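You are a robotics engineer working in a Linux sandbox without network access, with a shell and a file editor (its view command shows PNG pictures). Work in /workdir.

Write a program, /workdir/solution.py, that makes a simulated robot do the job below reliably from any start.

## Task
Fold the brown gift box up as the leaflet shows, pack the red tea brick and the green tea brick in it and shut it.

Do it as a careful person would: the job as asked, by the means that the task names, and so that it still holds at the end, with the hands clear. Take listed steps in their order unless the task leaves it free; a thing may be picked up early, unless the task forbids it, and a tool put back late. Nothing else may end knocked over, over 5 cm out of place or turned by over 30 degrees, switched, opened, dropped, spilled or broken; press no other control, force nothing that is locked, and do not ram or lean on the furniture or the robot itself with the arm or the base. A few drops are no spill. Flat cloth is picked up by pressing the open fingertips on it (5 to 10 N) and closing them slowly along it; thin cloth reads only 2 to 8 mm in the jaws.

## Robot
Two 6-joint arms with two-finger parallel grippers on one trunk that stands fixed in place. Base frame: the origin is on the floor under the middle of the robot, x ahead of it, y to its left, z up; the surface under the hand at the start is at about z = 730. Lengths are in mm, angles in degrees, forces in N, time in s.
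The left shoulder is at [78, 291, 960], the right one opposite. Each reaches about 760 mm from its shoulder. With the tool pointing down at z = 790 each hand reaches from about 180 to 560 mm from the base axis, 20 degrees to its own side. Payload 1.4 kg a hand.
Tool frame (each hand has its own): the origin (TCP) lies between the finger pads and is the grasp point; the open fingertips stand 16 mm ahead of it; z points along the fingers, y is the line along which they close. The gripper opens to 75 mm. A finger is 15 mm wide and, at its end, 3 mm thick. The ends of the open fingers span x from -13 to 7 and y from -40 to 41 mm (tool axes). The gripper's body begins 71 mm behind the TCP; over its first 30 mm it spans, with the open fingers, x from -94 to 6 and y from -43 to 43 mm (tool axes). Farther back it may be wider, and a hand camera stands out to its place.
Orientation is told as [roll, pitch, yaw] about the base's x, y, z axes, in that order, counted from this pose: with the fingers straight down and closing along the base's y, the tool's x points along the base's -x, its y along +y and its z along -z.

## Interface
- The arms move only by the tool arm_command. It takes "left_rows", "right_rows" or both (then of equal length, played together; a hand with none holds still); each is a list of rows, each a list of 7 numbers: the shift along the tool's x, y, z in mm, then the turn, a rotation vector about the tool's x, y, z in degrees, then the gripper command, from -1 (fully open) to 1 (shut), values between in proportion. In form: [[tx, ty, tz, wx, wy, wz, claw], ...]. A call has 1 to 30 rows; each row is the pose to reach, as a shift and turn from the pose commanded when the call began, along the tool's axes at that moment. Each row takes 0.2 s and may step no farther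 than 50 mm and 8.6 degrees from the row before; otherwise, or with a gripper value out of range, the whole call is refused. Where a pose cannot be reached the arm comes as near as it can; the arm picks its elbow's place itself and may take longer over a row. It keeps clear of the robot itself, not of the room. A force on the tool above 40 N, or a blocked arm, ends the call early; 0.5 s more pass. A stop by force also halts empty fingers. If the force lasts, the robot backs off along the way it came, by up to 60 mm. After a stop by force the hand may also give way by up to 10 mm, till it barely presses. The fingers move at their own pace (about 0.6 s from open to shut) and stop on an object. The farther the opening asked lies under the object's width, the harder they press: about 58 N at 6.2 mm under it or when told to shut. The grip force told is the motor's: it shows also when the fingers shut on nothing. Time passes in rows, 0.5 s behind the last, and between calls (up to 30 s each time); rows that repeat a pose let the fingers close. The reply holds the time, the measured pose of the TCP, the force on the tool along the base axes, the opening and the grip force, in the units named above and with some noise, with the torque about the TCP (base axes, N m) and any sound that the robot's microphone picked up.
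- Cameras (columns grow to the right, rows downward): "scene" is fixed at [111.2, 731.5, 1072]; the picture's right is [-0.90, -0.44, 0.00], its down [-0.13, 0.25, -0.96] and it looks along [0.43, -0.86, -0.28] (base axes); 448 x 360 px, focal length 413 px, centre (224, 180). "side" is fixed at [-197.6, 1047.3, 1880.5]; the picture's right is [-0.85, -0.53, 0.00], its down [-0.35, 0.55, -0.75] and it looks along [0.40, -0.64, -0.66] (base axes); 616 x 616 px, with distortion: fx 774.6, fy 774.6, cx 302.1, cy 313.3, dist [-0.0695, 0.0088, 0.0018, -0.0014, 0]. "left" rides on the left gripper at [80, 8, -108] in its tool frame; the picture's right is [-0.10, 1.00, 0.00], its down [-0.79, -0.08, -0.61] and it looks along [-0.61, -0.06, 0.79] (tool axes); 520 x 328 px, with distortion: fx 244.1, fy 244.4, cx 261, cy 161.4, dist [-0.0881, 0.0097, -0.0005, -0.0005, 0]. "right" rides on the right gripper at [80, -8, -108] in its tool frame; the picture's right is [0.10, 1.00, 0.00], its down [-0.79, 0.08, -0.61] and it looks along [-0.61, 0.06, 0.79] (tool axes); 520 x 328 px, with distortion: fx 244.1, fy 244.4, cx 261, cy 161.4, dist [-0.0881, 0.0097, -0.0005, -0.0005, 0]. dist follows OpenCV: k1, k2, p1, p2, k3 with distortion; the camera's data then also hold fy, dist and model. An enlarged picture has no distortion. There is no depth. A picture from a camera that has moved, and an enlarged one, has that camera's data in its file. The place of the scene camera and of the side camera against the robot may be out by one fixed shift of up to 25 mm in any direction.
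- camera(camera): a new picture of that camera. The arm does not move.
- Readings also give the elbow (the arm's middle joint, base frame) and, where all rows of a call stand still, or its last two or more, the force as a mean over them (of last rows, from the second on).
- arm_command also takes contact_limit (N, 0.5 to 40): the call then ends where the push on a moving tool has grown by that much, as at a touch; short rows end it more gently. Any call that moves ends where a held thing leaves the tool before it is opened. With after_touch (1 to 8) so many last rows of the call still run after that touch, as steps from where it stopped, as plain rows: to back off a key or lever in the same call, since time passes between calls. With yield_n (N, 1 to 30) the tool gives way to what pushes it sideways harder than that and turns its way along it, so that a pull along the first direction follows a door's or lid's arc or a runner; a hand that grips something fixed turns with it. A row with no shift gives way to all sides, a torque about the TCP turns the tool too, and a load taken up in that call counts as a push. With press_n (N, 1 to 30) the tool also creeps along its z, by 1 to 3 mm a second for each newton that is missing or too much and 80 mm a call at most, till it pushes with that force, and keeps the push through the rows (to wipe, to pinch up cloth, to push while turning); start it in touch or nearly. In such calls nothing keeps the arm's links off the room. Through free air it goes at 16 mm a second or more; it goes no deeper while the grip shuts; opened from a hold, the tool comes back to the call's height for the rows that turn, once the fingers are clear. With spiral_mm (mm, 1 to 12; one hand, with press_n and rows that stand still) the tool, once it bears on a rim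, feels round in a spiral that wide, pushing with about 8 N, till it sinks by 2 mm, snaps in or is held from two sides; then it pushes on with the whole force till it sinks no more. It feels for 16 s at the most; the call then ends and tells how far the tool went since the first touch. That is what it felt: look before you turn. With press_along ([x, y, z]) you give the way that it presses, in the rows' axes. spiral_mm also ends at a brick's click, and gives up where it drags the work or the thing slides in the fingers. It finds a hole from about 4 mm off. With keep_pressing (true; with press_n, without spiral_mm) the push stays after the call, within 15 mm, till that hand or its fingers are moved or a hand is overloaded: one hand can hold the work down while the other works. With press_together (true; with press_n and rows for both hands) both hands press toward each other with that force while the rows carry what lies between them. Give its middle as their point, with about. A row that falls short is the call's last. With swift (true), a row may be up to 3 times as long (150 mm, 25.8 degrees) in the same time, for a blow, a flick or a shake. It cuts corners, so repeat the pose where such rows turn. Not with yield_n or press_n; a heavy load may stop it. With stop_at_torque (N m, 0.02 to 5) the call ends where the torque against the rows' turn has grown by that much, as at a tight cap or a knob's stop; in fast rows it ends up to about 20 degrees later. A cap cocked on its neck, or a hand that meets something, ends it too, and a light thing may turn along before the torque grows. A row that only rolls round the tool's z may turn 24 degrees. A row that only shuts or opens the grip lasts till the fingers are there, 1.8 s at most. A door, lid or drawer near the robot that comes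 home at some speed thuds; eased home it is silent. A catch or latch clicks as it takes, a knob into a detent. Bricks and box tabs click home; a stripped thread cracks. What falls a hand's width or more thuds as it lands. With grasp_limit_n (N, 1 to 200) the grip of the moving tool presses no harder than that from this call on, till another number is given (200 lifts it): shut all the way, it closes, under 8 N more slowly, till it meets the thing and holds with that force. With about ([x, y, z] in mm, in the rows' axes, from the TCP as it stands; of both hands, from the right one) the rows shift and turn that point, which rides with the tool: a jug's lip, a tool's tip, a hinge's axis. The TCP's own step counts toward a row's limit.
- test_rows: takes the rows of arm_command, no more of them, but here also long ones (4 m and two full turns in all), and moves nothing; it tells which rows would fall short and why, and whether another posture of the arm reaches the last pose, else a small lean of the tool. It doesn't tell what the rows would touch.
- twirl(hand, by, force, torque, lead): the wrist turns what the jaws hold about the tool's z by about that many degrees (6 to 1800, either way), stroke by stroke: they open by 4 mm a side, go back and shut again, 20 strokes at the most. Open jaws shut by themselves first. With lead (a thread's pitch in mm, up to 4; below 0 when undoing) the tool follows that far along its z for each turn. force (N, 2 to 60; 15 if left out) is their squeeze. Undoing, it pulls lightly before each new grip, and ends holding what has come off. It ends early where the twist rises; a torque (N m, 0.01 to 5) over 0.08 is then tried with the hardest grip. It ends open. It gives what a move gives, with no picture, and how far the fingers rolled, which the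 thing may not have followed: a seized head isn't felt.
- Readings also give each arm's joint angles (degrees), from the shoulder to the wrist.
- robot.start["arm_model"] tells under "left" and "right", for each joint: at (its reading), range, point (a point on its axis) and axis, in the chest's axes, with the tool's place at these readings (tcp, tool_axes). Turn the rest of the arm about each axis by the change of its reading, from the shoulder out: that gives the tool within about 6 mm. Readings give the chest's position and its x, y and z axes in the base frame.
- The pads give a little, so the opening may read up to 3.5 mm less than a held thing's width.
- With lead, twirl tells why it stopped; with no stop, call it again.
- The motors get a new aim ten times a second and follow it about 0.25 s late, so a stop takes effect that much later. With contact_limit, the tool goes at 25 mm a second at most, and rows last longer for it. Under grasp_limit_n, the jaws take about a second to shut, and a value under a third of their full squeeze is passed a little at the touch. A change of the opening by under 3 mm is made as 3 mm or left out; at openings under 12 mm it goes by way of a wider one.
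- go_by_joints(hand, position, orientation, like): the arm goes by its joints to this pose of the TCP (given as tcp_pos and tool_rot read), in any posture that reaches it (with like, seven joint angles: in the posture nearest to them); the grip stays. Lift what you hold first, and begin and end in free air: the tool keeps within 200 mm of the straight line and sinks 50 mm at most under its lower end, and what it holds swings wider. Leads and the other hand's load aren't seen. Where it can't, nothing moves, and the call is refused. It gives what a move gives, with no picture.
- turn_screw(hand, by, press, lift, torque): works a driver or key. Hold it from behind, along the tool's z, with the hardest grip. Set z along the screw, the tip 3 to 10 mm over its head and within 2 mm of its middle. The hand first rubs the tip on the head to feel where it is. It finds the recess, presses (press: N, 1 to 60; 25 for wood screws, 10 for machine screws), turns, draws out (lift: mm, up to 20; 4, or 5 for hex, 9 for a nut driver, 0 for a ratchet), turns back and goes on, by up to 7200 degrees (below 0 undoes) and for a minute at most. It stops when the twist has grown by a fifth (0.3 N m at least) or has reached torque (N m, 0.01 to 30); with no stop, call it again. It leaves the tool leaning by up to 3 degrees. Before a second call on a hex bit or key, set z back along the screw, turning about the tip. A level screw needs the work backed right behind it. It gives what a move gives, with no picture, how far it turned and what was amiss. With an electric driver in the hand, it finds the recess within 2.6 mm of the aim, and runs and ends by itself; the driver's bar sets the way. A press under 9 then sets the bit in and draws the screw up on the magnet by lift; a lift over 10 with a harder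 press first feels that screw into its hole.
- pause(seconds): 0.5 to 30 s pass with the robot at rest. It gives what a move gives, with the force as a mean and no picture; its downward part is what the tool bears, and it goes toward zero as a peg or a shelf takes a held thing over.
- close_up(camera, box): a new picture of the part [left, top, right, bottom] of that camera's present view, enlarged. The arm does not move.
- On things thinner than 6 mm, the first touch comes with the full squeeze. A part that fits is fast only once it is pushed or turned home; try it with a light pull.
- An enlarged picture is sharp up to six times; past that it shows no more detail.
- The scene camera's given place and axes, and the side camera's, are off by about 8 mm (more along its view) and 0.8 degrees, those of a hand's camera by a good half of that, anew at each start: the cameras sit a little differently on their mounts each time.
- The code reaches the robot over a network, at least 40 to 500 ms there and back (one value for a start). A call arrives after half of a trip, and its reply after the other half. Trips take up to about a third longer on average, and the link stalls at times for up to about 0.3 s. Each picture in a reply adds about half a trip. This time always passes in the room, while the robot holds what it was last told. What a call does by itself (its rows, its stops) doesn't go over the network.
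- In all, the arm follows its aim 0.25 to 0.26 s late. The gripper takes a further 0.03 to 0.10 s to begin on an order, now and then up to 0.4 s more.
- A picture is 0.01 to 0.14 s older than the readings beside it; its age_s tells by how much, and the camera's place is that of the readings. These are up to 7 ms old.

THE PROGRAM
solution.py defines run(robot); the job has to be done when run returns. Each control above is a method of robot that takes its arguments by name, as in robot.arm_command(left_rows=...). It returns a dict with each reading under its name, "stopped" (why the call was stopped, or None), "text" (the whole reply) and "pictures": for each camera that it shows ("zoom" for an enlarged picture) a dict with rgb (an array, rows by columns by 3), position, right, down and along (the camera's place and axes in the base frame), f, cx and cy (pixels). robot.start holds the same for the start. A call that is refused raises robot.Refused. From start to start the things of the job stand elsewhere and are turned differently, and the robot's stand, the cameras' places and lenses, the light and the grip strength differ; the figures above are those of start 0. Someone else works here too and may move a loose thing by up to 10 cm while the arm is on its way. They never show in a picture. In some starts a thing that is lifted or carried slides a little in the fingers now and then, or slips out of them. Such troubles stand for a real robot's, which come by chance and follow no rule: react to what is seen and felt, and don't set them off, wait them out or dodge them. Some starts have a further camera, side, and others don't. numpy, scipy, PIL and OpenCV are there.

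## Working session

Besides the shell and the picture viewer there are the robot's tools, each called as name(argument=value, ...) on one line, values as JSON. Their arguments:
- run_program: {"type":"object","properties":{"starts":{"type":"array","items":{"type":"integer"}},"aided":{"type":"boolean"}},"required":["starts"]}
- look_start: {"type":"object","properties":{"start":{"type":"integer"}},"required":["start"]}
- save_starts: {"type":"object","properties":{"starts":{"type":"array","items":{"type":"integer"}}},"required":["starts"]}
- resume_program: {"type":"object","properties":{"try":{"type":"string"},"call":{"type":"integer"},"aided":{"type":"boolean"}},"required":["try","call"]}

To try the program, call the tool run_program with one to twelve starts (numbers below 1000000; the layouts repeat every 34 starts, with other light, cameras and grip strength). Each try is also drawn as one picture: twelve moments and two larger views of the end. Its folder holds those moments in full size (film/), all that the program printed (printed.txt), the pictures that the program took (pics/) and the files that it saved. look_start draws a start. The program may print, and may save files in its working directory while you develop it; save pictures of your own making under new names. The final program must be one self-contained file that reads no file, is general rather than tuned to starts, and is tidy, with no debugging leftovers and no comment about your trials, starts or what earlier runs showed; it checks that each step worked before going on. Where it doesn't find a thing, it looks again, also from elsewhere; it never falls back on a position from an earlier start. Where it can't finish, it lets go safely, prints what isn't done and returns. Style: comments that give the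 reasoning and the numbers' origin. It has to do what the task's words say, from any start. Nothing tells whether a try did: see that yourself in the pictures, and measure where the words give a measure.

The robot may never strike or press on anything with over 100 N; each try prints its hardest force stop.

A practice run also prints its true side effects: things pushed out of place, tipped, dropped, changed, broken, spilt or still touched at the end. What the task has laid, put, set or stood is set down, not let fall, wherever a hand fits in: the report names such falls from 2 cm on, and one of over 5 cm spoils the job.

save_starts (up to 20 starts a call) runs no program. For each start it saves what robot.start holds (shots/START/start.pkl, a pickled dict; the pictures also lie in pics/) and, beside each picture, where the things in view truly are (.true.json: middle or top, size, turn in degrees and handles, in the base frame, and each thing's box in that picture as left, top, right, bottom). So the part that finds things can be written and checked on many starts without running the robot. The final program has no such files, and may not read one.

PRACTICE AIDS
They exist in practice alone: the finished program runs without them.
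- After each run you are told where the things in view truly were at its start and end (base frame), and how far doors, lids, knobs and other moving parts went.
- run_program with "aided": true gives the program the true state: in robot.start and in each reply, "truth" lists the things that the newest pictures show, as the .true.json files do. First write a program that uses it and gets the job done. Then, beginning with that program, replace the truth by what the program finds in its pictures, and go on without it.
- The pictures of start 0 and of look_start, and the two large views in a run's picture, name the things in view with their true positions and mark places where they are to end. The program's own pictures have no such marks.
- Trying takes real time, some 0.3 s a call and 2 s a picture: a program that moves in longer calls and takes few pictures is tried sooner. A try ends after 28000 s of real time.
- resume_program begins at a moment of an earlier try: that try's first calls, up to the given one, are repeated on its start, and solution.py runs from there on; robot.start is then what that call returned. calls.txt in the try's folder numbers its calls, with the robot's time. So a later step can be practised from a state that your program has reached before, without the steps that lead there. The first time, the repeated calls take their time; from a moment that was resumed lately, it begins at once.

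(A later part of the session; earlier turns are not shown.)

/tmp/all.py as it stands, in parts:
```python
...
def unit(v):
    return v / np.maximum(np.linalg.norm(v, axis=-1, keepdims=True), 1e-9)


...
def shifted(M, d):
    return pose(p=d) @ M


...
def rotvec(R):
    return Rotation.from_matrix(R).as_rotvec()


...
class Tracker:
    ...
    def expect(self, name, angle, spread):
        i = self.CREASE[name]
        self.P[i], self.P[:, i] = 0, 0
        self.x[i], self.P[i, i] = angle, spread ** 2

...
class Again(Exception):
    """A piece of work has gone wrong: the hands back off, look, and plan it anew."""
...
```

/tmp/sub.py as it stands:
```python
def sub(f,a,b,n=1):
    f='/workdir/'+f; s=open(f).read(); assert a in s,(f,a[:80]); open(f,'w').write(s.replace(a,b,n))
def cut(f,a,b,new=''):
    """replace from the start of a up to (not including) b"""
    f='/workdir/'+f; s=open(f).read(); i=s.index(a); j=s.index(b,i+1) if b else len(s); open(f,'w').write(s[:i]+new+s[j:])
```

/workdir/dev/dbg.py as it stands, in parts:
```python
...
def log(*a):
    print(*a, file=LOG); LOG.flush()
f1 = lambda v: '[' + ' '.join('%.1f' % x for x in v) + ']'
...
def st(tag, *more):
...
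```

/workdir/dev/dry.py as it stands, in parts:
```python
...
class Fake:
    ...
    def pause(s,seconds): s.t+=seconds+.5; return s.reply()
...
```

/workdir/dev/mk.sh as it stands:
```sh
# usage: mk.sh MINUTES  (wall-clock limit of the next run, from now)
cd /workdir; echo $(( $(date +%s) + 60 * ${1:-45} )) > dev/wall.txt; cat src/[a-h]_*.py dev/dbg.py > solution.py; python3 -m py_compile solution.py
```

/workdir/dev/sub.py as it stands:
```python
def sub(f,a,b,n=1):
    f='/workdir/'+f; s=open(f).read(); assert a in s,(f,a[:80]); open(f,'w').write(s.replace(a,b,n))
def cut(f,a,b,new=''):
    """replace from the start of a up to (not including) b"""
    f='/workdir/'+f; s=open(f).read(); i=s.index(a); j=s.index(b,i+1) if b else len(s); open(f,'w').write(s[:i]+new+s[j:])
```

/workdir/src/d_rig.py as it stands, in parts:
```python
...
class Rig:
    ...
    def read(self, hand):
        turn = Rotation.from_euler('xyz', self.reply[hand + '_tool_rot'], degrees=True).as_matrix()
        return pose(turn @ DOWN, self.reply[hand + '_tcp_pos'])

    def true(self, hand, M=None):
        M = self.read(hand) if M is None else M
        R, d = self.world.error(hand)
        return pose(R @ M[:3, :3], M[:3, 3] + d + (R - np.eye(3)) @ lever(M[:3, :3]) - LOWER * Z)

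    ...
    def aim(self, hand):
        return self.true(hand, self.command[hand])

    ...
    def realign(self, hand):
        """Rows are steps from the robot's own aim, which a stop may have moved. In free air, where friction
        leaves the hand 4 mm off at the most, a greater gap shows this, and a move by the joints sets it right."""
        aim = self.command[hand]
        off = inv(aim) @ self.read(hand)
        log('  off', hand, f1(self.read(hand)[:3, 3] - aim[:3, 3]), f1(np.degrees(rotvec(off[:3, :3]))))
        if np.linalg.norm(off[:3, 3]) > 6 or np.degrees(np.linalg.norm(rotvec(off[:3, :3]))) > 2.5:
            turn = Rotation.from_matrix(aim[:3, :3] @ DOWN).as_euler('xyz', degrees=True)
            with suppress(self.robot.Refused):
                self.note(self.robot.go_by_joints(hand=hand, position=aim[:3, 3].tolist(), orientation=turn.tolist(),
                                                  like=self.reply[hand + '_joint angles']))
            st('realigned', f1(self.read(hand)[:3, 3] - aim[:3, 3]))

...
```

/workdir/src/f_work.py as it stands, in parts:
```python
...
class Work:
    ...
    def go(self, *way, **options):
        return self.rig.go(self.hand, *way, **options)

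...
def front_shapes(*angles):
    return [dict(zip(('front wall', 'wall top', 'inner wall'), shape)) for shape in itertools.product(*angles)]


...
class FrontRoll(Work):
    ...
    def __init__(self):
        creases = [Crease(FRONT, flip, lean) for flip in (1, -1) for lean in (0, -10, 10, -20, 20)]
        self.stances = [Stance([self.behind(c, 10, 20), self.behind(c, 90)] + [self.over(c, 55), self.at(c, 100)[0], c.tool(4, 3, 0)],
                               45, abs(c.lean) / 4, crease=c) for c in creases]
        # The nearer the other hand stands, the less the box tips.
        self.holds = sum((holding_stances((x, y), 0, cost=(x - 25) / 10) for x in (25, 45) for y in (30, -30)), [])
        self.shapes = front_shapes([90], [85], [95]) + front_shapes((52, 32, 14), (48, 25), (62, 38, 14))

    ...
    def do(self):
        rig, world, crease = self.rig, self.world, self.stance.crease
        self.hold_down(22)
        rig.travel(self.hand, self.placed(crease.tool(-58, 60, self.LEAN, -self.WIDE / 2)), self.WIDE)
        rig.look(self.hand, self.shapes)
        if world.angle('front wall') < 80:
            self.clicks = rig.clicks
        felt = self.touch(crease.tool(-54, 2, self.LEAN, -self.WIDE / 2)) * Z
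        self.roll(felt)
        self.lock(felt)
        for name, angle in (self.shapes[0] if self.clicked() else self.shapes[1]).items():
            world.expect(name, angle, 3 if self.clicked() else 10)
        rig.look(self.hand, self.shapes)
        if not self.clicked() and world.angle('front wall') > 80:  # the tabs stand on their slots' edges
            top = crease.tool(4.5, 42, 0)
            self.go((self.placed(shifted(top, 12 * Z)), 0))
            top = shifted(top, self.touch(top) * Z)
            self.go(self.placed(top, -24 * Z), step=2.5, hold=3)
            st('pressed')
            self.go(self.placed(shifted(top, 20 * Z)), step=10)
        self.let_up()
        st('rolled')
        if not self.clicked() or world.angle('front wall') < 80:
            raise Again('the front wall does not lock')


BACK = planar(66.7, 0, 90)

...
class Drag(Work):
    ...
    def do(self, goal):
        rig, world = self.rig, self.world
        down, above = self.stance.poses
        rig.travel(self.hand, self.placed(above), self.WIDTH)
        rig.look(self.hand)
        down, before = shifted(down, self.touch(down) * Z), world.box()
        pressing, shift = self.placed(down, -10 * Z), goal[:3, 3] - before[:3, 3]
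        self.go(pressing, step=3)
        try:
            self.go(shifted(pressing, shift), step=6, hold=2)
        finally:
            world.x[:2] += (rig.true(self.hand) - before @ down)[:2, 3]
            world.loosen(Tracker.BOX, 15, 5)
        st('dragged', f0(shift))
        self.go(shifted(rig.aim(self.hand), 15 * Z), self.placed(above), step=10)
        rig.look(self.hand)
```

```bash
cd /workdir; cut -c1-200 runs/050_start49/log.txt; sed -n '/mark room where the green/,$p' runs/050_start40/log.txt | cut -c1-200
```

```text
  off left [1.1 -1.1 0.6] [0.5 -0.4 0.4]
  off right [1.1 0.0 -1.2] [-0.2 -0.3 -0.6]
cal left 0.48 [-3.1 -1.1 6.0]
cal right 0.48 [-2.6 5.1 -1.2]
overlook c7 t6 B[494 40]21 0.80 [497.5 25.8 20.7]
  brick red [('[499 315]', -32, 13.8), ('[514 291]', -18, 6.4), ('[518 318]', 40, 10.6)]
  brick green [('[557 -140]', 123, 18.3), ('[560 -140]', 131, 10.8)]
found c7 t6 B[494 40]21 330 771
  off left [-1.3 -1.1 1.3] [0.5 0.1 -0.3]
  brick red [('[511 303]', -19, 1.4)]
brick gripped c11 t18 l:F[-2 0 1] w47.5 g34 B[494 40]21
set down c14 t27 l:F[-1 -0 5] w47.5 g34 B[494 40]21
== mark room where the red brick lay call 15 t29 wall44 cpu5 mb124
  off right [-2.0 1.8 1.2] [0.1 0.8 -0.9]
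  brick green [('[564 -141]', 128, 2.8)]
brick gripped c19 t36 l:F[0 -0 -1] w60.5 g0 r:F[-2 0 1] w49.1 g34 B[494 40]21
set down c22 t45 l:F[0 -0 -0] w60.5 g0 r:F[-3 1 9] w48.8 g32 B[494 40]21
== mark room where the green brick lay call 23 t47 wall71 cpu5 mb124
  off right [1.8 1.4 -1.3] [-0.4 -0.4 0.4]
before c24 t49 l:F[1 -0 -0] w60.5 g0 B[494 40]21 13.5
  off left [0.8 -1.1 3.3] [0.1 -0.6 -0.7]
  look left c26 met0.90 box[497.3 27.4 21.0] err[1.8 -1.2 -4.2 0.1 3.3 1.2]
touch -7 [2.6 -0.5 -0.0] [1.5 -1.4 -1.2] [-1 -0 5]
dragged c36 t67 l:F[6 1 13] w50.0 g0 B[469 18]21 [-50 -41 0]
  look left c38 met0.90 box[463.7 -0.6 21.2] err[1.4 -2.2 -5.4 0.4 3.3 1.4]
after c38 t69 l:F[-0 0 -0] w50.6 g0 B[462 15]21
before c38 t69 l:F[-0 0 -0] w50.6 g0 B[462 15]21 14.156827531053352
  off left [1.1 -1.4 2.2] [-0.7 -0.6 -0.5]
  look left c40 met0.89 box[463.5 -0.7 21.1] err[3.7 -1.6 -2.6 1.7 3.1 1.9]
touch -7 [0.3 -1.9 -0.0] [0.5 -0.2 -1.5] [-1 0 4]
dragged c50 t87 l:F[-3 -5 14] w50.2 g0 B[473 60]20 [20 60 0]
  look left c52 met0.93 box[475.6 51.1 20.0] err[4.0 -1.4 -3.2 1.5 3.4 1.8]
after c52 t89 l:F[2 -2 -0] w50.6 g0 B[473 65]20
pre c52 t89 l:F[2 -2 -0] w50.6 g0 B[473 65]20
  off left [0.6 -0.7 -10.9] [-0.2 -0.5 0.1]
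realigned c53 t90 l:F[-0 -1 -1] w50.6 g0 B[473 65]20 [0.2 -1.4 -4.3]
'time: 90.2\nleft_tcp_pos: [494.0, 57.9, 815.0]\nleft_tool_rot: [3.6, 0.3, -131.0]\nleft_ft_force: [0.0, -0.6, -1.2]\nleft_torque: [-0.02, -0.02, -0.02]\nleft_gripper_width: 50.6\nleft_grasp_force: 0.
  off left [-0.7 -1.8 -3.8] [-0.0 -0.4 0.4]
pre c54 t91 l:F[1 -1 -0] w50.6 g0 B[473 65]20
  off left [-6.7 3.2 -3.8] [-2.0 -0.4 0.4]
realigned c55 t92 l:F[-2 2 0] w50.6 g0 B[473 65]20 [3.5 -3.4 1.1]
'time: 92.1\nleft_tcp_pos: [503.3, 50.9, 830.4]\nleft_tool_rot: [2.7, 0.3, -131.1]\nleft_ft_force: [-3.0, 1.5, 0.1]\nleft_torque: [-0.04, -0.03, -0.06]\nleft_gripper_width: 50.6\nleft_grasp_force: 0.1
  off left [0.0 -1.5 -1.9] [-0.1 -0.5 0.3]
pre c56 t93 l:F[0 1 -0] w50.6 g0 B[473 65]20
  off left [0.0 -1.5 6.1] [-0.1 -0.5 0.3]
realigned c57 t94 l:F[0 0 1] w50.6 g0 B[473 65]20 [-1.2 -0.3 2.1]
'time: 93.8\nleft_tcp_pos: [498.6, 54.0, 833.4]\nleft_tool_rot: [1.2, 0.2, -131.0]\nleft_ft_force: [0.4, 0.3, 0.7]\nleft_torque: [-0.01, 0.0, 0.01]\nleft_gripper_width: 50.6\nleft_grasp_force: 0.2\nle
  off left [-0.1 -1.6 -1.9] [-0.1 -0.5 0.3]
  off left [-1.6 0.7 -0.1] [-0.4 0.5 0.5]
END c59 t101 B[473 65]20
== mark room where the green brick lay call 23 t50 wall78 cpu6 mb124
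  off left [2.5 -0.9 -0.2] [0.3 -0.2 -0.5]
before c24 t52 r:F[0 -0 -1] w59.8 g0 B[438 -6]7 13.860481577165643
  off right [1.3 1.0 4.2] [-0.7 0.3 -0.7]
  look right c26 met0.87 box[441.7 4.2 6.7] err[4.8 1.7 1.9 -1.6 2.1 -3.8]
touch -4 [-0.2 0.4 0.0] [-0.2 0.1 -0.1] [1 -0 4]
dragged c35 t70 r:F[5 2 13] w49.1 g0 B[409 -26]7 [-50 -39 0]
  look right c37 met0.91 box[403.0 -22.4 7.4] err[4.6 1.6 2.2 -1.6 2.1 -3.8]
after c37 t72 r:F[-1 0 0] w49.7 g0 B[400 -33]7
before c37 t72 r:F[-1 0 0] w49.7 g0 B[400 -33]7 15.0
  off right [-0.1 -3.7 -3.4] [0.7 -0.2 0.5]
  look right c39 met0.86 box[402.9 -22.5 7.3] err[4.4 0.5 1.4 -1.7 2.2 -4.0]
touch -4 [-1.2 1.5 -0.0] [-1.0 0.3 -1.3] [-2 -3 5]
dragged c47 t87 r:F[-3 -4 10] w49.4 g0 B[416 15]7 [20 60 0]
  look right c49 met0.89 box[418.9 25.9 6.9] err[4.2 0.6 0.5 -1.8 2.1 -4.0]
after c49 t89 r:F[2 1 -1] w49.7 g0 B[416 16]7
pre c49 t89 r:F[2 1 -1] w49.7 g0 B[416 16]7
  off right [1.4 -0.7 -11.9] [0.1 -0.3 0.1]
realigned c50 t91 r:F[0 1 -2] w49.7 g0 B[416 16]7 [0.8 -0.1 -4.3]
'time: 90.7\nleft_tcp_pos: [294.7, 420.3, 895.8]\nleft_tool_rot: [5.9, 3.1, 14.8]\nleft_ft_force: [-0.3, 0.0, 0.1]\nleft_torque: [0.0, -0.02, 0.03]\nleft_gripper_width: 74.6\nleft_grasp_force: 0.0\nle
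  off right [0.5 -0.7 -4.0] [0.3 -0.3 0.0]
pre c51 t92 r:F[-1 -0 -1] w49.7 g0 B[416 16]7
  off right [-5.5 4.3 -4.0] [-1.7 -0.3 0.0]
realigned c52 t93 r:F[-2 -1 -0] w49.7 g0 B[416 16]7 [3.5 2.2 1.2]
'time: 92.7\nleft_tcp_pos: [294.7, 420.4, 895.8]\nleft_tool_rot: [5.9, 3.1, 14.8]\nleft_ft_force: [0.4, -0.5, -0.4]\nleft_torque: [0.0, -0.02, -0.01]\nleft_gripper_width: 74.6\nleft_grasp_force: 0.1\n
  off right [2.0 1.1 1.0] [-0.4 -0.2 0.5]
pre c53 t94 r:F[2 1 0] w49.7 g0 B[416 16]7
  off right [2.0 1.1 9.0] [-0.4 -0.2 0.5]
realigned c54 t95 r:F[1 1 1] w49.7 g0 B[416 16]7 [-0.3 -0.8 2.5]
'time: 94.8\nleft_tcp_pos: [294.7, 420.4, 895.8]\nleft_tool_rot: [5.9, 3.1, 14.8]\nleft_ft_force: [0.2, -0.3, -0.6]\nleft_torque: [0.02, 0.0, 0.03]\nleft_gripper_width: 74.6\nleft_grasp_force: 0.0\nle
  off right [-0.0 -0.4 -2.4] [0.1 -0.1 0.4]
  off right [-1.2 0.1 -1.3] [0.3 0.6 0.6]
END c56 t100 B[416 16]7
```

```bash
cd /workdir; cat > /tmp/e4.py <<'EOF'
exec(open('/workdir/dev/sub.py').read())
F='src/f_work.py'
sub(F,'''            self.go(shifted(pressing, shift), step=6, hold=2)
        finally:
            world.x[:2] += (rig.true(self.hand) - before @ down)[:2, 3]''','''            self.go(shifted(pressing, shift + 16 * unit(shift)), step=6, hold=2)  # the soft arm trails by that much
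        finally:
            world.x[:2] += (rig.true(self.hand) - before @ down)[:2, 3] - 6 * unit(shift)[:2]''')
sub('src/d_rig.py','''        log('  off', hand, f1(self.read(hand)[:3, 3] - aim[:3, 3]), f1(np.degrees(rotvec(off[:3, :3]))))
''','')
sub('src/d_rig.py','''            st('realigned', f1(self.read(hand)[:3, 3] - aim[:3, 3]))''','''            st('realigned', hand, f1(off[:3, 3]), f1(np.degrees(rotvec(off[:3, :3]))), f1(self.read(hand)[:3, 3] - aim[:3, 3]))''')
sub('src/d_rig.py','leaves the hand 4 mm off','leaves the hand 5 mm off')
EOF
python3 /tmp/e4.py; cat > solution.py <<'EOF'
import time
def run(robot):
    print('begin', time.time())
    robot.pause(seconds=12)
    print('end', time.time())
EOF
```

```text
(no output)
```

run_program(starts=[1], aided=true)

```text
start 1: the program ran to its end; ended at 13 s after 1 calls; force stops 0; side effects: none; picture: runs/051_start1/film.png
truly, at the start (base frame, mm): brown gift box middle [438.0, -6.0, 731.0], turned -74.0 degrees; red tea brick middle [465.0, 179.0, 741.0], turned -122.0 degrees; brown gift box inside top [440.0, -6.0, 733.0], turned -74.0 degrees; green tea brick middle [476.0, -267.0, 741.0], turned 167.0 degrees; brown gift box left front ear middle [327.0, 67.0, 731.0], turned to -0.0 degrees (shut 90.0, open 0.0); brown gift box left side middle [411.0, 91.0, 731.0], turned to 0.0 degrees (shut 90.0, open 0.0); brown gift box front wall middle [355.0, -30.0, 731.0], turned to -0.0 degrees (shut 90.0, open 0.0); brown gift box wall top middle [333.0, -36.0, 731.0], turned to -0.0 degrees (shut 90.0, open 0.0); brown gift box inner wall middle [312.0, -43.0, 731.0], turned to 0.0 degrees (shut 90.0, open 0.0); brown gift box left back ear middle [493.0, 114.0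, 731.0], turned to 0.0 degrees (shut 90.0, open 0.0); brown gift box back wall middle [521.0, 17.0, 731.0], turned to -0.0 degrees (shut 90.0, open 0.0); brown gift box left lid wing middle [576.0, 128.0, 731.0], turned to 0.0 degrees (shut 90.0, open 0.0); brown gift box right front ear middle [382.0, -127.0, 731.0], turned to -0.0 degrees (shut 90.0, open 0.0); brown gift box right side middle [466.0, -104.0, 731.0], turned to 0.0 degrees (shut 90.0, open 0.0); brown gift box lid middle [599.0, 40.0, 731.0], turned to 0.0 degrees (shut 90.0, open 0.0); brown gift box right back ear middle [548.0, -80.0, 731.0], turned to 0.0 degrees (shut 90.0, open 0.0)
truly, at the end (base frame, mm): brown gift box middle [438.0, -6.0, 731.0], turned -74.0 degrees; red tea brick middle [465.0, 179.0, 741.0], turned -122.0 degrees; brown gift box inside top [440.0, -6.0, 733.0], turned -74.0 degrees; green tea brick middle [476.0, -267.0, 741.0], turned 167.0 degrees; brown gift box left front ear middle [327.0, 67.0, 731.0], turned to -0.0 degrees (shut 90.0, open 0.0); brown gift box left side middle [411.0, 91.0, 731.0], turned to 0.0 degrees (shut 90.0, open 0.0); brown gift box front wall middle [355.0, -30.0, 731.0], turned to -0.0 degrees (shut 90.0, open 0.0); brown gift box wall top middle [333.0, -36.0, 731.0], turned to -0.0 degrees (shut 90.0, open 0.0); brown gift box inner wall middle [312.0, -43.0, 731.0], turned to 0.0 degrees (shut 90.0, open 0.0); brown gift box left back ear middle [493.0, 114.0, 731.0], turned to 0.0 degrees (shut 90.0, open 0.0); brown gift box back wall middle [521.0, 17.0, 731.0], turned to -0.0 degrees (shut 90.0, open 0.0); brown gift box left lid wing middle [576.0, 128.0, 731.0], turned to 0.0 degrees (shut 90.0, open 0.0); brown gift box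 right front ear middle [382.0, -127.0, 731.0], turned to -0.0 degrees (shut 90.0, open 0.0); brown gift box right side middle [466.0, -104.0, 731.0], turned to 0.0 degrees (shut 90.0, open 0.0); brown gift box lid middle [599.0, 40.0, 731.0], turned to 0.0 degrees (shut 90.0, open 0.0); brown gift box right back ear middle [548.0, -80.0, 731.0], turned to 0.0 degrees (shut 90.0, open 0.0)
truly, parts that move: brown gift box left front ear turns from 90 (shut) to 0 (open) degrees: -0 at the start, -0 to -0 on the way, -0 at the end; brown gift box left side turns from 90 (shut) to 0 (open) degrees: 0 at the start, 0 to 0 on the way, 0 at the end; brown gift box front wall turns from 90 (shut) to 0 (open) degrees: -0 at the start, -0 to -0 on the way, -0 at the end; brown gift box wall top turns from 90 (shut) to 0 (open) degrees: -0 at the start, -0 to -0 on the way, -0 at the end; brown gift box inner wall turns from 90 (shut) to 0 (open) degrees: 0 at the start, 0 to 0 on the way, 0 at the end; brown gift box left back ear turns from 90 (shut) to 0 (open) degrees: 0 at the start, 0 to 0 on the way, 0 at the end; brown gift box back wall turns from 90 (shut) to 0 (open) degrees: -0 at the start, -0 to -0 on the way, -0 at the end; brown gift box left lid wing turns from 90 (shut) to 0 (open) degrees: 0 at the start, 0 to 0 on the way, 0 at the end
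begin 1798364956.548987
end 1798364970.4404242
```

run_program(starts=[2], aided=true)

```text
start 2: the program ran to its end; ended at 13 s after 1 calls; force stops 0; side effects: none; picture: runs/052_start2/film.png
truly, at the start (base frame, mm): brown gift box middle [390.0, 7.0, 731.0], turned -108.0 degrees; red tea brick middle [442.0, 195.0, 741.0], turned 145.0 degrees; brown gift box inside top [392.0, 6.0, 733.0], turned -108.0 degrees; green tea brick middle [369.0, -263.0, 741.0], turned 137.0 degrees; brown gift box left front ear middle [338.0, 130.0, 731.0], turned to -0.0 degrees (shut 90.0, open 0.0); brown gift box right side middle [359.0, -90.0, 731.0], turned to 0.0 degrees (shut 90.0, open 0.0); brown gift box right front ear middle [276.0, -63.0, 731.0], turned to -0.0 degrees (shut 90.0, open 0.0); brown gift box left side middle [421.0, 103.0, 731.0], turned to 0.0 degrees (shut 90.0, open 0.0); brown gift box right back ear middle [441.0, -115.0, 731.0], turned to 0.0 degrees (shut 90.0, open 0.0); brown gift box front wall middle [308.0, 33.0, 731.0], turned to -0.0 degrees (shut 90.0, open 0.0); brown gift box wall top middle [286.0, 40.0, 731.0], turned to -0.0 degrees (shut 90.0, open 0.0); brown gift box inner wall middle [265.0, 47.0, 731.0], turned to 0.0 degrees (shut 90.0, open 0.0); brown gift box left back ear middle [502.0, 77.0, 731.0], turned to 0.0 degrees (shut 90.0, open 0.0); brown gift box back wall middle [472.0, -19.0, 731.0], turned to -0.0 degrees (shut 90.0, open 0.0); brown gift box right lid wing middle [524.0, -132.0, 731.0], turned to 0.0 degrees (shut 90.0, open 0.0); brown gift box left lid wing middle [580.0, 42.0, 731.0], turned to 0.0 degrees (shut 90.0, open 0.0)
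truly, at the end (base frame, mm): brown gift box middle [390.0, 7.0, 731.0], turned -108.0 degrees; red tea brick middle [442.0, 195.0, 741.0], turned 145.0 degrees; brown gift box inside top [392.0, 6.0, 733.0], turned -108.0 degrees; green tea brick middle [369.0, -263.0, 741.0], turned 137.0 degrees; brown gift box left front ear middle [338.0, 130.0, 731.0], turned to -0.0 degrees (shut 90.0, open 0.0); brown gift box right side middle [359.0, -90.0, 731.0], turned to 0.0 degrees (shut 90.0, open 0.0); brown gift box right front ear middle [276.0, -63.0, 731.0], turned to -0.0 degrees (shut 90.0, open 0.0); brown gift box left side middle [421.0, 103.0, 731.0], turned to 0.0 degrees (shut 90.0, open 0.0); brown gift box right back ear middle [441.0, -115.0, 731.0], turned to 0.0 degrees (shut 90.0, open 0.0); brown gift box front wall middle [308.0, 33.0, 731.0], turned to -0.0 degrees (shut 90.0, open 0.0); brown gift box wall top middle [286.0, 40.0, 731.0], turned to -0.0 degrees (shut 90.0, open 0.0); brown gift box inner wall middle [265.0, 47.0, 731.0], turned to 0.0 degrees (shut 90.0, open 0.0); brown gift box left back ear middle [502.0, 77.0, 731.0], turned to 0.0 degrees (shut 90.0, open 0.0); brown gift box back wall middle [472.0, -19.0, 731.0], turned to -0.0 degrees (shut 90.0, open 0.0); brown gift box right lid wing middle [524.0, -132.0, 731.0], turned to 0.0 degrees (shut 90.0, open 0.0); brown gift box left lid wing middle [580.0, 42.0, 731.0], turned to 0.0 degrees (shut 90.0, open 0.0)
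truly, parts that move: brown gift box left front ear turns from 90 (shut) to 0 (open) degrees: -0 at the start, -0 to -0 on the way, -0 at the end; brown gift box right side turns from 90 (shut) to 0 (open) degrees: 0 at the start, 0 to 0 on the way, 0 at the end; brown gift box right front ear turns from 90 (shut) to 0 (open) degrees: -0 at the start, -0 to -0 on the way, -0 at the end; brown gift box left side turns from 90 (shut) to 0 (open) degrees: 0 at the start, 0 to 0 on the way, 0 at the end; brown gift box right back ear turns from 90 (shut) to 0 (open) degrees: 0 at the start, 0 to 0 on the way, 0 at the end; brown gift box front wall turns from 90 (shut) to 0 (open) degrees: -0 at the start, -0 to -0 on the way, -0 at the end; brown gift box wall top turns from 90 (shut) to 0 (open) degrees: -0 at the start, -0 to -0 on the way, -0 at the end; brown gift box inner wall turns from 90 (shut) to 0 (open) degrees: 0 at the start, 0 to 0 on the way, 0 at the end
begin 1798365019.583091
end 1798365032.6720812
```

```bash
cd /workdir; cat > /tmp/e5.py <<'EOF'
exec(open('/workdir/dev/sub.py').read())
F='src/f_work.py'
sub(F,'''            raise Again('the front wall does not lock')
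''','''            raise Again('the front wall does not lock')
        for name, angle in self.shapes[0].items():
            world.expect(name, angle, 2)
''')
sub(F,"front_shapes([90], [85], [95])","front_shapes([88], [83], [98])")
EOF
python3 /tmp/e5.py; (python3 dev/dry.py 22 > /tmp/d1 2>&1 & python3 dev/dry.py 26 > /tmp/d2 2>&1; wait); cat /tmp/d1 /tmp/d2 | cut -c1-420; bash dev/mk.sh 52
```

```text
22 [388 77 -36] n222 f643 RWTRBLl15 RWTGBLr15 LSl12 RSl5 >[370 80]-90 LFEl13 RFEl12 IWl15 FWl12 Tl12 RBEl12 >[470 0]105/17 >[470 0]105 LBEr12 LFl13 LLWl7 >[340 -80]-60 RLWr10 BWr12 RTBl13 (4) >[350 -80]75 GTBr13 (5) Ll12 {s23 g14 r25} T1281 c409 cpu25
26 [340 -69 -5] n183 f613 RWTRBLl15 RWTGBLr15 RSr15 LSl5 >[360 -80]90 RFEr13 LFEr12 IWr15 FWr12 Tr12 LBEr12 >[470 0]-105/17 >[470 0]-105 RBEl12 LFr13 RLWr7 >[340 80]60 LLWl10 BWl12 GTBr13 (4) >[350 80]-75 RTBl13 (5) Lr12 {s23 g14 r25} T1296 c415 cpu21
```

run_program(starts=[68,69,71,72,73,81,90,92,94,96,98,100], aided=true)

```text
start 68: the program ran to its end; ended at 795 s after 333 calls; force stops 2, the hardest at 45 N; side effects: none; picture: runs/053_start68/film.png
truly, at the start (base frame, mm): brown gift box middle [387.0, 59.0, 731.0], turned -91.0 degrees; red tea brick middle [427.0, 240.0, 741.0], turned -72.0 degrees; brown gift box inside top [389.0, 59.0, 733.0], turned -91.0 degrees; green tea brick middle [433.0, -203.0, 741.0], turned 52.0 degrees; brown gift box left side middle [389.0, 160.0, 731.0], turned to 0.0 degrees (shut 90.0, open 0.0); brown gift box left front ear middle [301.0, 161.0, 731.0], turned to -0.0 degrees (shut 90.0, open 0.0); brown gift box left back ear middle [474.0, 158.0, 731.0], turned to 0.0 degrees (shut 90.0, open 0.0); brown gift box front wall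 middle [301.0, 60.0, 731.0], turned to -0.0 degrees (shut 90.0, open 0.0); brown gift box wall top middle [278.0, 61.0, 731.0], turned to -0.0 degrees (shut 90.0, open 0.0); brown gift box inner wall middle [255.0, 61.0, 731.0], turned to 0.0 degrees (shut 90.0, open 0.0); brown gift box back wall middle [473.0, 57.0, 731.0], turned to -0.0 degrees (shut 90.0, open 0.0); brown gift box left lid wing middle [558.0, 147.0, 731.0], turned to 0.0 degrees (shut 90.0, open 0.0); brown gift box right side middle [385.0, -43.0, 731.0], turned to 0.0 degrees (shut 90.0, open 0.0); brown gift box right front ear middle [298.0, -41.0, 731.0], turned to -0.0 degrees (shut 90.0, open 0.0); brown gift box lid middle [554.0, 55.0, 731.0], turned to 0.0 degrees (shut 90.0, open 0.0); brown gift box right back ear middle [471.0, -44.0, 731.0], turned to 0.0 degrees (shut 90.0, open 0.0)
truly, at the end (base frame, mm): brown gift box middle [430.0, 170.0, 732.0], turned -164.0 degrees; red tea brick middle [396.0, 421.0, 741.0], turned -69.0 degrees; brown gift box inside top [431.0, 169.0, 733.0], turned -164.0 degrees; green tea brick middle [404.0, -430.0, 741.0], turned 70.0 degrees; brown gift box wall top middle [407.0, 253.0, 768.0], turned to 45.9 degrees (shut 90.0, open 0.0); brown gift box inner wall middle [412.0, 234.0, 774.0], turned to 68.6 degrees (shut 90.0, open 0.0); brown gift box right front ear middle [355.0, 217.0, 754.0], turned to 83.7 degrees (shut 90.0, open 0.0); brown gift box front wall middle [409.0, 244.0, 748.0], turned to 57.8 degrees (shut 90.0, open 0.0); brown gift box left front ear middle [470.0, 250.0, 753.0], turned to 83.3 degrees (shut 90.0, open 0.0); brown gift box right side middle [350.0, 147.0, 751.0], turned to 83.1 degrees (shut 90.0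, open 0.0); brown gift box left side middle [511.0, 193.0, 751.0], turned to 83.5 degrees (shut 90.0, open 0.0); brown gift box right back ear middle [373.0, 65.0, 751.0], turned to 0.4 degrees (shut 90.0, open 0.0); brown gift box back wall middle [454.0, 87.0, 732.0], turned to -0.0 degrees (shut 90.0, open 0.0); brown gift box left back ear middle [534.0, 111.0, 751.0], turned to 0.6 degrees (shut 90.0, open 0.0); brown gift box lid flap middle [497.0, -64.0, 732.0], turned to 0.3 degrees (shut 90.0, open 0.0); brown gift box right lid wing middle [389.0, -18.0, 732.0], turned to 0.3 degrees (shut 90.0, open 0.0)
truly, parts that move: brown gift box left side turns from 90 (shut) to 0 (open) degrees: 0 at the start, 0 to 140.2 on the way, 83.5 at the end; brown gift box left front ear turns from 90 (shut) to 0 (open) degrees: -0 at the start, -12.6 to 137.5 on the way, 83.3 at the end; brown gift box left back ear turns from 90 (shut) to 0 (open) degrees: 0 at the start, -12.6 to 0.9 on the way, 0.6 at the end; brown gift box front wall turns from 90 (shut) to 0 (open) degrees: -0 at the start, -0.5 to 100.5 on the way, 57.8 at the end; brown gift box wall top turns from 90 (shut) to 0 (open) degrees: -0 at the start, -0.4 to 95.2 on the way, 45.9 at the end; brown gift box inner wall turns from 90 (shut) to 0 (open) degrees: 0 at the start, 0 to 128.5 on the way, 68.6 at the end; brown gift box back wall turns from 90 (shut) to 0 (open) degrees: -0 at the start, -3.3 to 0.8 on the way, -0 at the end; brown gift box left lid wing turns from 90 (shut) to 0 (open) degrees: 0 at the start, 0 to 0.5 on the way, 0.4 at the end
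Stopped: right front ear: the jaws have missed the card. Not done: right front ear, tabs, left back ear, right back ear, left lid wing, right lid wing, lid flap, back wall, red tea brick, green tea brick, lid

start 69: the program ran to its end; ended at 795 s after 350 calls; force stops 5, the hardest at 43 N; side effects: none; picture: runs/053_start69/film.png
truly, at the start (base frame, mm): brown gift box middle [438.0, -6.0, 731.0], turned -74.0 degrees; red tea brick middle [465.0, 179.0, 741.0], turned -122.0 degrees; brown gift box inside top [440.0, -6.0, 733.0], turned -74.0 degrees; green tea brick middle [476.0, -267.0, 741.0], turned 167.0 degrees; brown gift box left front ear middle [327.0, 67.0, 731.0], turned to -0.0 degrees (shut 90.0, open 0.0); brown gift box left side middle [411.0, 91.0, 731.0], turned to 0.0 degrees (shut 90.0, open 0.0); brown gift box front wall middle [355.0, -30.0, 731.0], turned to -0.0 degrees (shut 90.0, open 0.0); brown gift box wall top middle [333.0, -36.0, 731.0], turned to -0.0 degrees (shut 90.0, open 0.0); brown gift box inner wall middle [312.0, -43.0, 731.0], turned to 0.0 degrees (shut 90.0, open 0.0); brown gift box left back ear middle [493.0, 114.0, 731.0], turned to 0.0 degrees (shut 90.0, open 0.0); brown gift box back wall middle [521.0, 17.0, 731.0], turned to -0.0 degrees (shut 90.0, open 0.0); brown gift box right front ear middle [382.0, -127.0, 731.0], turned to -0.0 degrees (shut 90.0, open 0.0); brown gift box left lid wing middle [576.0, 128.0, 731.0], turned to 0.0 degrees (shut 90.0, open 0.0); brown gift box right side middle [466.0, -104.0, 731.0], turned to 0.0 degrees (shut 90.0, open 0.0); brown gift box lid middle [599.0, 40.0, 731.0], turned to 0.0 degrees (shut 90.0, open 0.0); brown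 gift box right back ear middle [548.0, -80.0, 731.0], turned to 0.0 degrees (shut 90.0, open 0.0)
truly, at the end (base frame, mm): brown gift box middle [445.0, -123.0, 731.0], turned -3.0 degrees; red tea brick middle [401.0, 430.0, 741.0], turned -70.0 degrees; brown gift box inside top [445.0, -122.0, 733.0], turned -3.0 degrees; green tea brick middle [398.0, -424.0, 741.0], turned -110.0 degrees; brown gift box wall top middle [440.0, -210.0, 767.0], turned to 56.1 degrees (shut 90.0, open 0.0); brown gift box left front ear middle [380.0, -186.0, 755.0], turned to 81.7 degrees (shut 90.0, open 0.0); brown gift box inner wall middle [441.0, -195.0, 783.0], turned to 24.5 degrees (shut 90.0, open 0.0); brown gift box front wall middle [440.0, -201.0, 748.0], turned to 56.7 degrees (shut 90.0, open 0.0); brown gift box right front ear middle [502.0, -193.0, 755.0], turned to 83.3 degrees (shut 90.0, open 0.0); brown gift box left side middle [360.0, -118.0, 751.0], turned to 80.5 degrees (shut 90.0, open 0.0); brown gift box lid flap middle [460.0, 120.0, 732.0], turned to 0.2 degrees (shut 90.0, open 0.0); brown gift box right side middle [530.0, -129.0, 751.0], turned to 80.4 degrees (shut 90.0, open 0.0); brown gift box left back ear middle [366.0, -33.0, 751.0], turned to 0.5 degrees (shut 90.0, open 0.0); brown gift box left lid wing middle [364.0, 51.0, 732.0], turned to 0.2 degrees (shut 90.0, open 0.0); brown gift box back wall middle [450.0, -37.0, 732.0], turned to 0.0 degrees (shut 90.0, open 0.0)
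truly, parts that move: brown gift box left front ear turns from 90 (shut) to 0 (open) degrees: -0 at the start, -11.3 to 139.6 on the way, 81.7 at the end; brown gift box left side turns from 90 (shut) to 0 (open) degrees: 0 at the start, 0 to 139.6 on the way, 80.5 at the end; brown gift box front wall turns from 90 (shut) to 0 (open) degrees: -0 at the start, -0.4 to 98.1 on the way, 56.7 at the end; brown gift box wall top turns from 90 (shut) to 0 (open) degrees: -0 at the start, -0.2 to 100.2 on the way, 56.1 at the end; brown gift box inner wall turns from 90 (shut) to 0 (open) degrees: 0 at the start, 0 to 48.8 on the way, 24.5 at the end; brown gift box left back ear turns from 90 (shut) to 0 (open) degrees: 0 at the start, -11.2 to 1 on the way, 0.5 at the end; brown gift box back wall turns from 90 (shut) to 0 (open) degrees: -0 at the start, -3.8 to 1.6 on the way, 0 at the end; brown gift box right front ear turns from 90 (shut) to 0 (open) degrees: -0 at the start, -11.9 to 142.4 on the way, 83.3 at the end
Stopped: tabs: stopped in row 20 (right hand): the force on the tool passed its limit at 41 N (the readings are from after the stop); the commanded pose is now the measured one. Not done: tabs, left back ear, right back ear, left lid wing, right lid wing, lid flap, back wall, red tea brick, green tea brick, lid

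start 71: the program ran to its end; ended at 1311 s after 533 calls; force stops 1, the hardest at 50 N; side effects: gift box roll is still touched; gift box lid is still touched; picture: runs/053_start71/film.png
truly, at the start (base frame, mm): brown gift box middle [438.0, 7.0, 731.0], turned -90.0 degrees; red tea brick middle [441.0, 215.0, 741.0], turned 119.0 degrees; brown gift box inside top [440.0, 7.0, 733.0], turned -90.0 degrees; green tea brick middle [493.0, -192.0, 741.0], turned 158.0 degrees; brown gift box left front ear middle [351.0, 108.0, 731.0], turned to -0.0 degrees (shut 90.0, open 0.0); brown gift box left side middle [439.0, 108.0, 731.0], turned to 0.0 degrees (shut 90.0, open 0.0); brown gift box front wall middle [352.0, 8.0, 731.0], turned to -0.0 degrees (shut 90.0, open 0.0); brown gift box wall top middle [329.0, 8.0, 731.0], turned to -0.0 degrees (shut 90.0, open 0.0); brown gift box inner wall middle [306.0, 8.0, 731.0], turned to 0.0 degrees (shut 90.0, open 0.0); brown gift box left back ear middle [524.0, 107.0, 731.0], turned to 0.0 degrees (shut 90.0, open 0.0); brown gift box back wall middle [524.0, 6.0, 731.0], turned to -0.0 degrees (shut 90.0, open 0.0); brown gift box right front ear middle [350.0, -93.0, 731.0], turned to -0.0 degrees (shut 90.0, open 0.0); brown gift box left lid wing middle [609.0, 97.0, 731.0], turned to 0.0 degrees (shut 90.0, open 0.0); brown gift box right side middle [437.0, -94.0, 731.0], turned to 0.0 degrees (shut 90.0, open 0.0); brown gift box lid middle [605.0, 5.0, 731.0], turned to 0.0 degrees (shut 90.0, open 0.0); brown gift box right back ear middle [523.0, -95.0, 731.0], turned to 0.0 degrees (shut 90.0, open 0.0)
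truly, at the end (base frame, mm): brown gift box middle [360.0, -73.0, 731.0], turned -163.0 degrees; red tea brick middle [388.0, -65.0, 744.0], turned 16.0 degrees; brown gift box inside top [361.0, -74.0, 733.0], turned -163.0 degrees; green tea brick middle [328.0, -75.0, 744.0], turned 17.0 degrees; brown gift box wall top middle [342.0, -13.0, 771.0], turned to 86.2 degrees (shut 90.0, open 0.0); brown gift box front wall middle [341.0, -9.0, 751.0], turned to 90.7 degrees (shut 90.0, open 0.0); brown gift box inner wall middle [343.0, -16.0, 752.0], turned to 92.7 degrees (shut 90.0, open 0.0); brown gift box lid middle [398.0, -198.0, 809.0], turned to 10.4 degrees (shut 90.0, open 0.0); brown gift box lid flap middle [407.0, -227.0, 872.0], turned to 56.5 degrees (shut 90.0, open 0.0); brown gift box left front ear middle [397.0, 4.0, 751.0], turned to 91.0 degrees (shut 90.0, open 0.0); brown gift box right front ear middle [287.0, -29.0, 751.0], turned to 90.2 degrees (shut 90.0, open 0.0); brown gift box left lid wing middle [467.0, -166.0, 819.0], turned to 98.3 degrees (shut 90.0, open 0.0); brown gift box right lid wing middle [323.0, -210.0, 819.0], turned to 97.0 degrees (shut 90.0, open 0.0); brown gift box left side middle [439.0, -49.0, 751.0], turned to 88.8 degrees (shut 90.0, open 0.0); brown gift box right side middle [282.0, -96.0, 751.0], turned to 89.1 degrees (shut 90.0, open 0.0); brown gift box back wall middle [384.0, -150.0, 745.0], turned to 43.8 degrees (shut 90.0, open 0.0)
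truly, parts that move: brown gift box left front ear turns from 90 (shut) to 0 (open) degrees: -0 at the start, -19.5 to 139.5 on the way, 91 at the end; brown gift box left side turns from 90 (shut) to 0 (open) degrees: 0 at the start, 0 to 142.7 on the way, 88.8 at the end; brown gift box front wall turns from 90 (shut) to 0 (open) degrees: -0 at the start, -0.3 to 92.3 on the way, 90.7 at the end; brown gift box wall top turns from 90 (shut) to 0 (open) degrees: -0 at the start, -0 to 96.6 on the way, 86.2 at the end; brown gift box inner wall turns from 90 (shut) to 0 (open) degrees: 0 at the start, 0 to 110.1 on the way, 92.7 at the end; brown gift box left back ear turns from 90 (shut) to 0 (open) degrees: 0 at the start, -19.5 to 146.8 on the way, 86.1 at the end; brown gift box back wall turns from 90 (shut) to 0 (open) degrees: -0 at the start, -1.6 to 90.7 on the way, 43.8 at the end; brown gift box right front ear turns from 90 (shut) to 0 (open) degrees: -0 at the start, -21.6 to 139.6 on the way, 90.2 at the end

start 72: the program ran to its end; ended at 1374 s after 537 calls; force stops 2, the hardest at 45 N; side effects: gift box left side is still touched; picture: runs/053_start72/film.png
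truly, at the start (base frame, mm): brown gift box middle [446.0, 37.0, 731.0], turned -89.0 degrees; red tea brick middle [477.0, 262.0, 741.0], turned -14.0 degrees; brown gift box inside top [448.0, 37.0, 733.0], turned -89.0 degrees; green tea brick middle [495.0, -158.0, 741.0], turned 94.0 degrees; brown gift box left front ear middle [356.0, 136.0, 731.0], turned to -0.0 degrees (shut 90.0, open 0.0)
truly, at the end (base frame, mm): brown gift box middle [359.0, 70.0, 732.0], turned -17.0 degrees; red tea brick middle [327.0, 79.0, 744.0], turned -17.0 degrees; brown gift box inside top [359.0, 71.0, 733.0], turned -17.0 degrees; green tea brick middle [391.0, 60.0, 744.0], turned 164.0 degrees; brown gift box left side middle [280.0, 94.0, 752.0], turned to 88.1 degrees (shut 90.0, open 0.0); brown gift box left back ear middle [320.0, 149.0, 752.0], turned to 86.1 degrees (shut 90.0, open 0.0); brown gift box left front ear middle [285.0, 26.0, 753.0], turned to 89.8 degrees (shut 90.0, open 0.0); brown gift box inner wall middle [342.0, 13.0, 753.0], turned to 98.8 degrees (shut 90.0, open 0.0); brown gift box wall top middle [340.0, 9.0, 772.0], turned to 80.0 degrees (shut 90.0, open 0.0); brown gift box front wall middle [340.0, 6.0, 752.0], turned to 89.3 degrees (shut 90.0, open 0.0); brown gift box back wall middle [382.0, 148.0, 745.0], turned to 42.1 degrees (shut 90.0, open 0.0); brown gift box left lid wing middle [323.0, 213.0, 815.0], turned to 97.9 degrees (shut 90.0, open 0.0); brown gift box right front ear middle [396.0, -7.0, 753.0], turned to 89.8 degrees (shut 90.0, open 0.0); brown gift box right back ear middle [435.0, 115.0, 752.0], turned to 86.6 degrees (shut 90.0, open 0.0); brown gift box lid middle [398.0, 200.0, 804.0], turned to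 7.8 degrees (shut 90.0, open 0.0); brown gift box right side middle [437.0, 46.0, 752.0], turned to 88.1 degrees (shut 90.0, open 0.0)
truly, parts that move: brown gift box left front ear turns from 90 (shut) to 0 (open) degrees: -0 at the start, -18.5 to 139.5 on the way, 89.8 at the end; brown gift box inner wall turns from 90 (shut) to 0 (open) degrees: 0 at the start, 0 to 109.1 on the way, 98.8 at the end; brown gift box wall top turns from 90 (shut) to 0 (open) degrees: -0 at the start, -0.2 to 99.8 on the way, 80 at the end; brown gift box left side turns from 90 (shut) to 0 (open) degrees: 0 at the start, 0 to 142.4 on the way, 88.1 at the end; brown gift box front wall turns from 90 (shut) to 0 (open) degrees: -0 at the start, -1 to 92.4 on the way, 89.3 at the end; brown gift box left back ear turns from 90 (shut) to 0 (open) degrees: 0 at the start, -18.5 to 146.7 on the way, 86.1 at the end; brown gift box right front ear turns from 90 (shut) to 0 (open) degrees: -0 at the start, -14.9 to 139.3 on the way, 89.8 at the end; brown gift box back wall turns from 90 (shut) to 0 (open) degrees: -0 at the start, -1.9 to 90.7 on the way, 42.1 at the end

start 73: the program ran to its end; ended at 1027 s after 442 calls; force stops 7, the hardest at 49 N; side effects: none; picture: runs/053_start73/film.png
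truly, at the start (base frame, mm): brown gift box middle [352.0, -46.0, 731.0], turned -94.0 degrees; red tea brick middle [380.0, 186.0, 741.0], turned -176.0 degrees; brown gift box inside top [354.0, -46.0, 733.0], turned -94.0 degrees; green tea brick middle [411.0, -259.0, 741.0], turned -85.0 degrees; brown gift box right side middle [345.0, -147.0, 731.0], turned to 0.0 degrees (shut 90.0, open 0.0); brown gift box right back ear middle [430.0, -153.0, 731.0], turned to 0.0 degrees (shut 90.0, open 0.0); brown gift box left side middle [359.0, 55.0, 731.0], turned to 0.0 degrees (shut 90.0, open 0.0); brown gift box right front ear middle [258.0, -141.0, 731.0], turned to -0.0 degrees (shut 90.0, open 0.0); brown gift box left back ear middle [444.0, 48.0, 731.0], turned to 0.0 degrees (shut 90.0, open 0.0); brown gift box left front ear middle [272.0, 61.0, 731.0], turned to -0.0 degrees (shut 90.0, open 0.0); brown gift box back wall middle [438.0, -52.0, 731.0], turned to -0.0 degrees (shut 90.0, open 0.0); brown gift box right lid wing middle [515.0, -149.0, 731.0], turned to 0.0 degrees (shut 90.0, open 0.0); brown gift box front wall middle [266.0, -40.0, 731.0], turned to -0.0 degrees (shut 90.0, open 0.0); brown gift box wall top middle [243.0, -39.0, 731.0], turned to -0.0 degrees (shut 90.0, open 0.0); brown gift box left lid wing middle [528.0, 33.0, 731.0], turned to 0.0 degrees (shut 90.0, open 0.0); brown gift box inner wall middle [221.0, -37.0, 731.0], turned to 0.0 degrees (shut 90.0, open 0.0)
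truly, at the end (base frame, mm): brown gift box middle [456.0, -157.0, 731.0], turned -7.0 degrees; red tea brick middle [398.0, 427.0, 741.0], turned -70.0 degrees; brown gift box inside top [456.0, -155.0, 733.0], turned -7.0 degrees; green tea brick middle [396.0, -433.0, 741.0], turned -110.0 degrees; brown gift box wall top middle [445.0, -244.0, 767.0], turned to 53.0 degrees (shut 90.0, open 0.0); brown gift box left front ear middle [389.0, -215.0, 753.0], turned to 83.2 degrees (shut 90.0, open 0.0); brown gift box inner wall middle [447.0, -231.0, 785.0], turned to 22.3 degrees (shut 90.0, open 0.0); brown gift box front wall middle [447.0, -234.0, 748.0], turned to 54.7 degrees (shut 90.0, open 0.0); brown gift box left side middle [373.0, -147.0, 751.0], turned to 84.4 degrees (shut 90.0, open 0.0); brown gift box right front ear middle [507.0, -230.0, 753.0], turned to 82.8 degrees (shut 90.0, open 0.0); brown gift box right side middle [539.0, -167.0, 751.0], turned to 83.9 degrees (shut 90.0, open 0.0); brown gift box left back ear middle [384.0, -62.0, 751.0], turned to 0.9 degrees (shut 90.0, open 0.0); brown gift box lid flap middle [485.0, 85.0, 732.0], turned to 0.3 degrees (shut 90.0, open 0.0); brown gift box back wall middle [466.0, -71.0, 731.0], turned to 0.0 degrees (shut 90.0, open 0.0); brown gift box left lid wing middle [386.0, 23.0, 732.0], turned to 0.5 degrees (shut 90.0, open 0.0)
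truly, parts that move: brown gift box right side turns from 90 (shut) to 0 (open) degrees: 0 at the start, 0 to 140.9 on the way, 83.9 at the end; brown gift box right back ear turns from 90 (shut) to 0 (open) degrees: 0 at the start, -13.9 to 1.1 on the way, 0.7 at the end; brown gift box left side turns from 90 (shut) to 0 (open) degrees: 0 at the start, 0 to 141.3 on the way, 84.4 at the end; brown gift box right front ear turns from 90 (shut) to 0 (open) degrees: -0 at the start, -14 to 139.8 on the way, 82.8 at the end; brown gift box left back ear turns from 90 (shut) to 0 (open) degrees: 0 at the start, -14.9 to 1.3 on the way, 0.9 at the end; brown gift box left front ear turns from 90 (shut) to 0 (open) degrees: -0 at the start, -14.9 to 139 on the way, 83.2 at the end; brown gift box back wall turns from 90 (shut) to 0 (open) degrees: -0 at the start, -1.5 to 0.6 on the way, 0 at the end; brown gift box right lid wing turns from 90 (shut) to 0 (open) degrees: 0 at the start, 0 to 0.3 on the way, 0.3 at the end
Stopped: left front ear: stopped in row 1 (right hand): the force on the tool passed its limit at 40 N (the readings are from after the stop); the commanded pose is now the measured one. Not done: left front ear, tabs, left back ear, right back ear, left lid wing, right lid wing, lid flap, back wall, red tea brick, green tea brick, lid

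start 81: the program ran to its end; ended at 1306 s after 521 calls; force stops 2, the hardest at 48 N; side effects: red tea brick is still touched; picture: runs/053_start81/film.png
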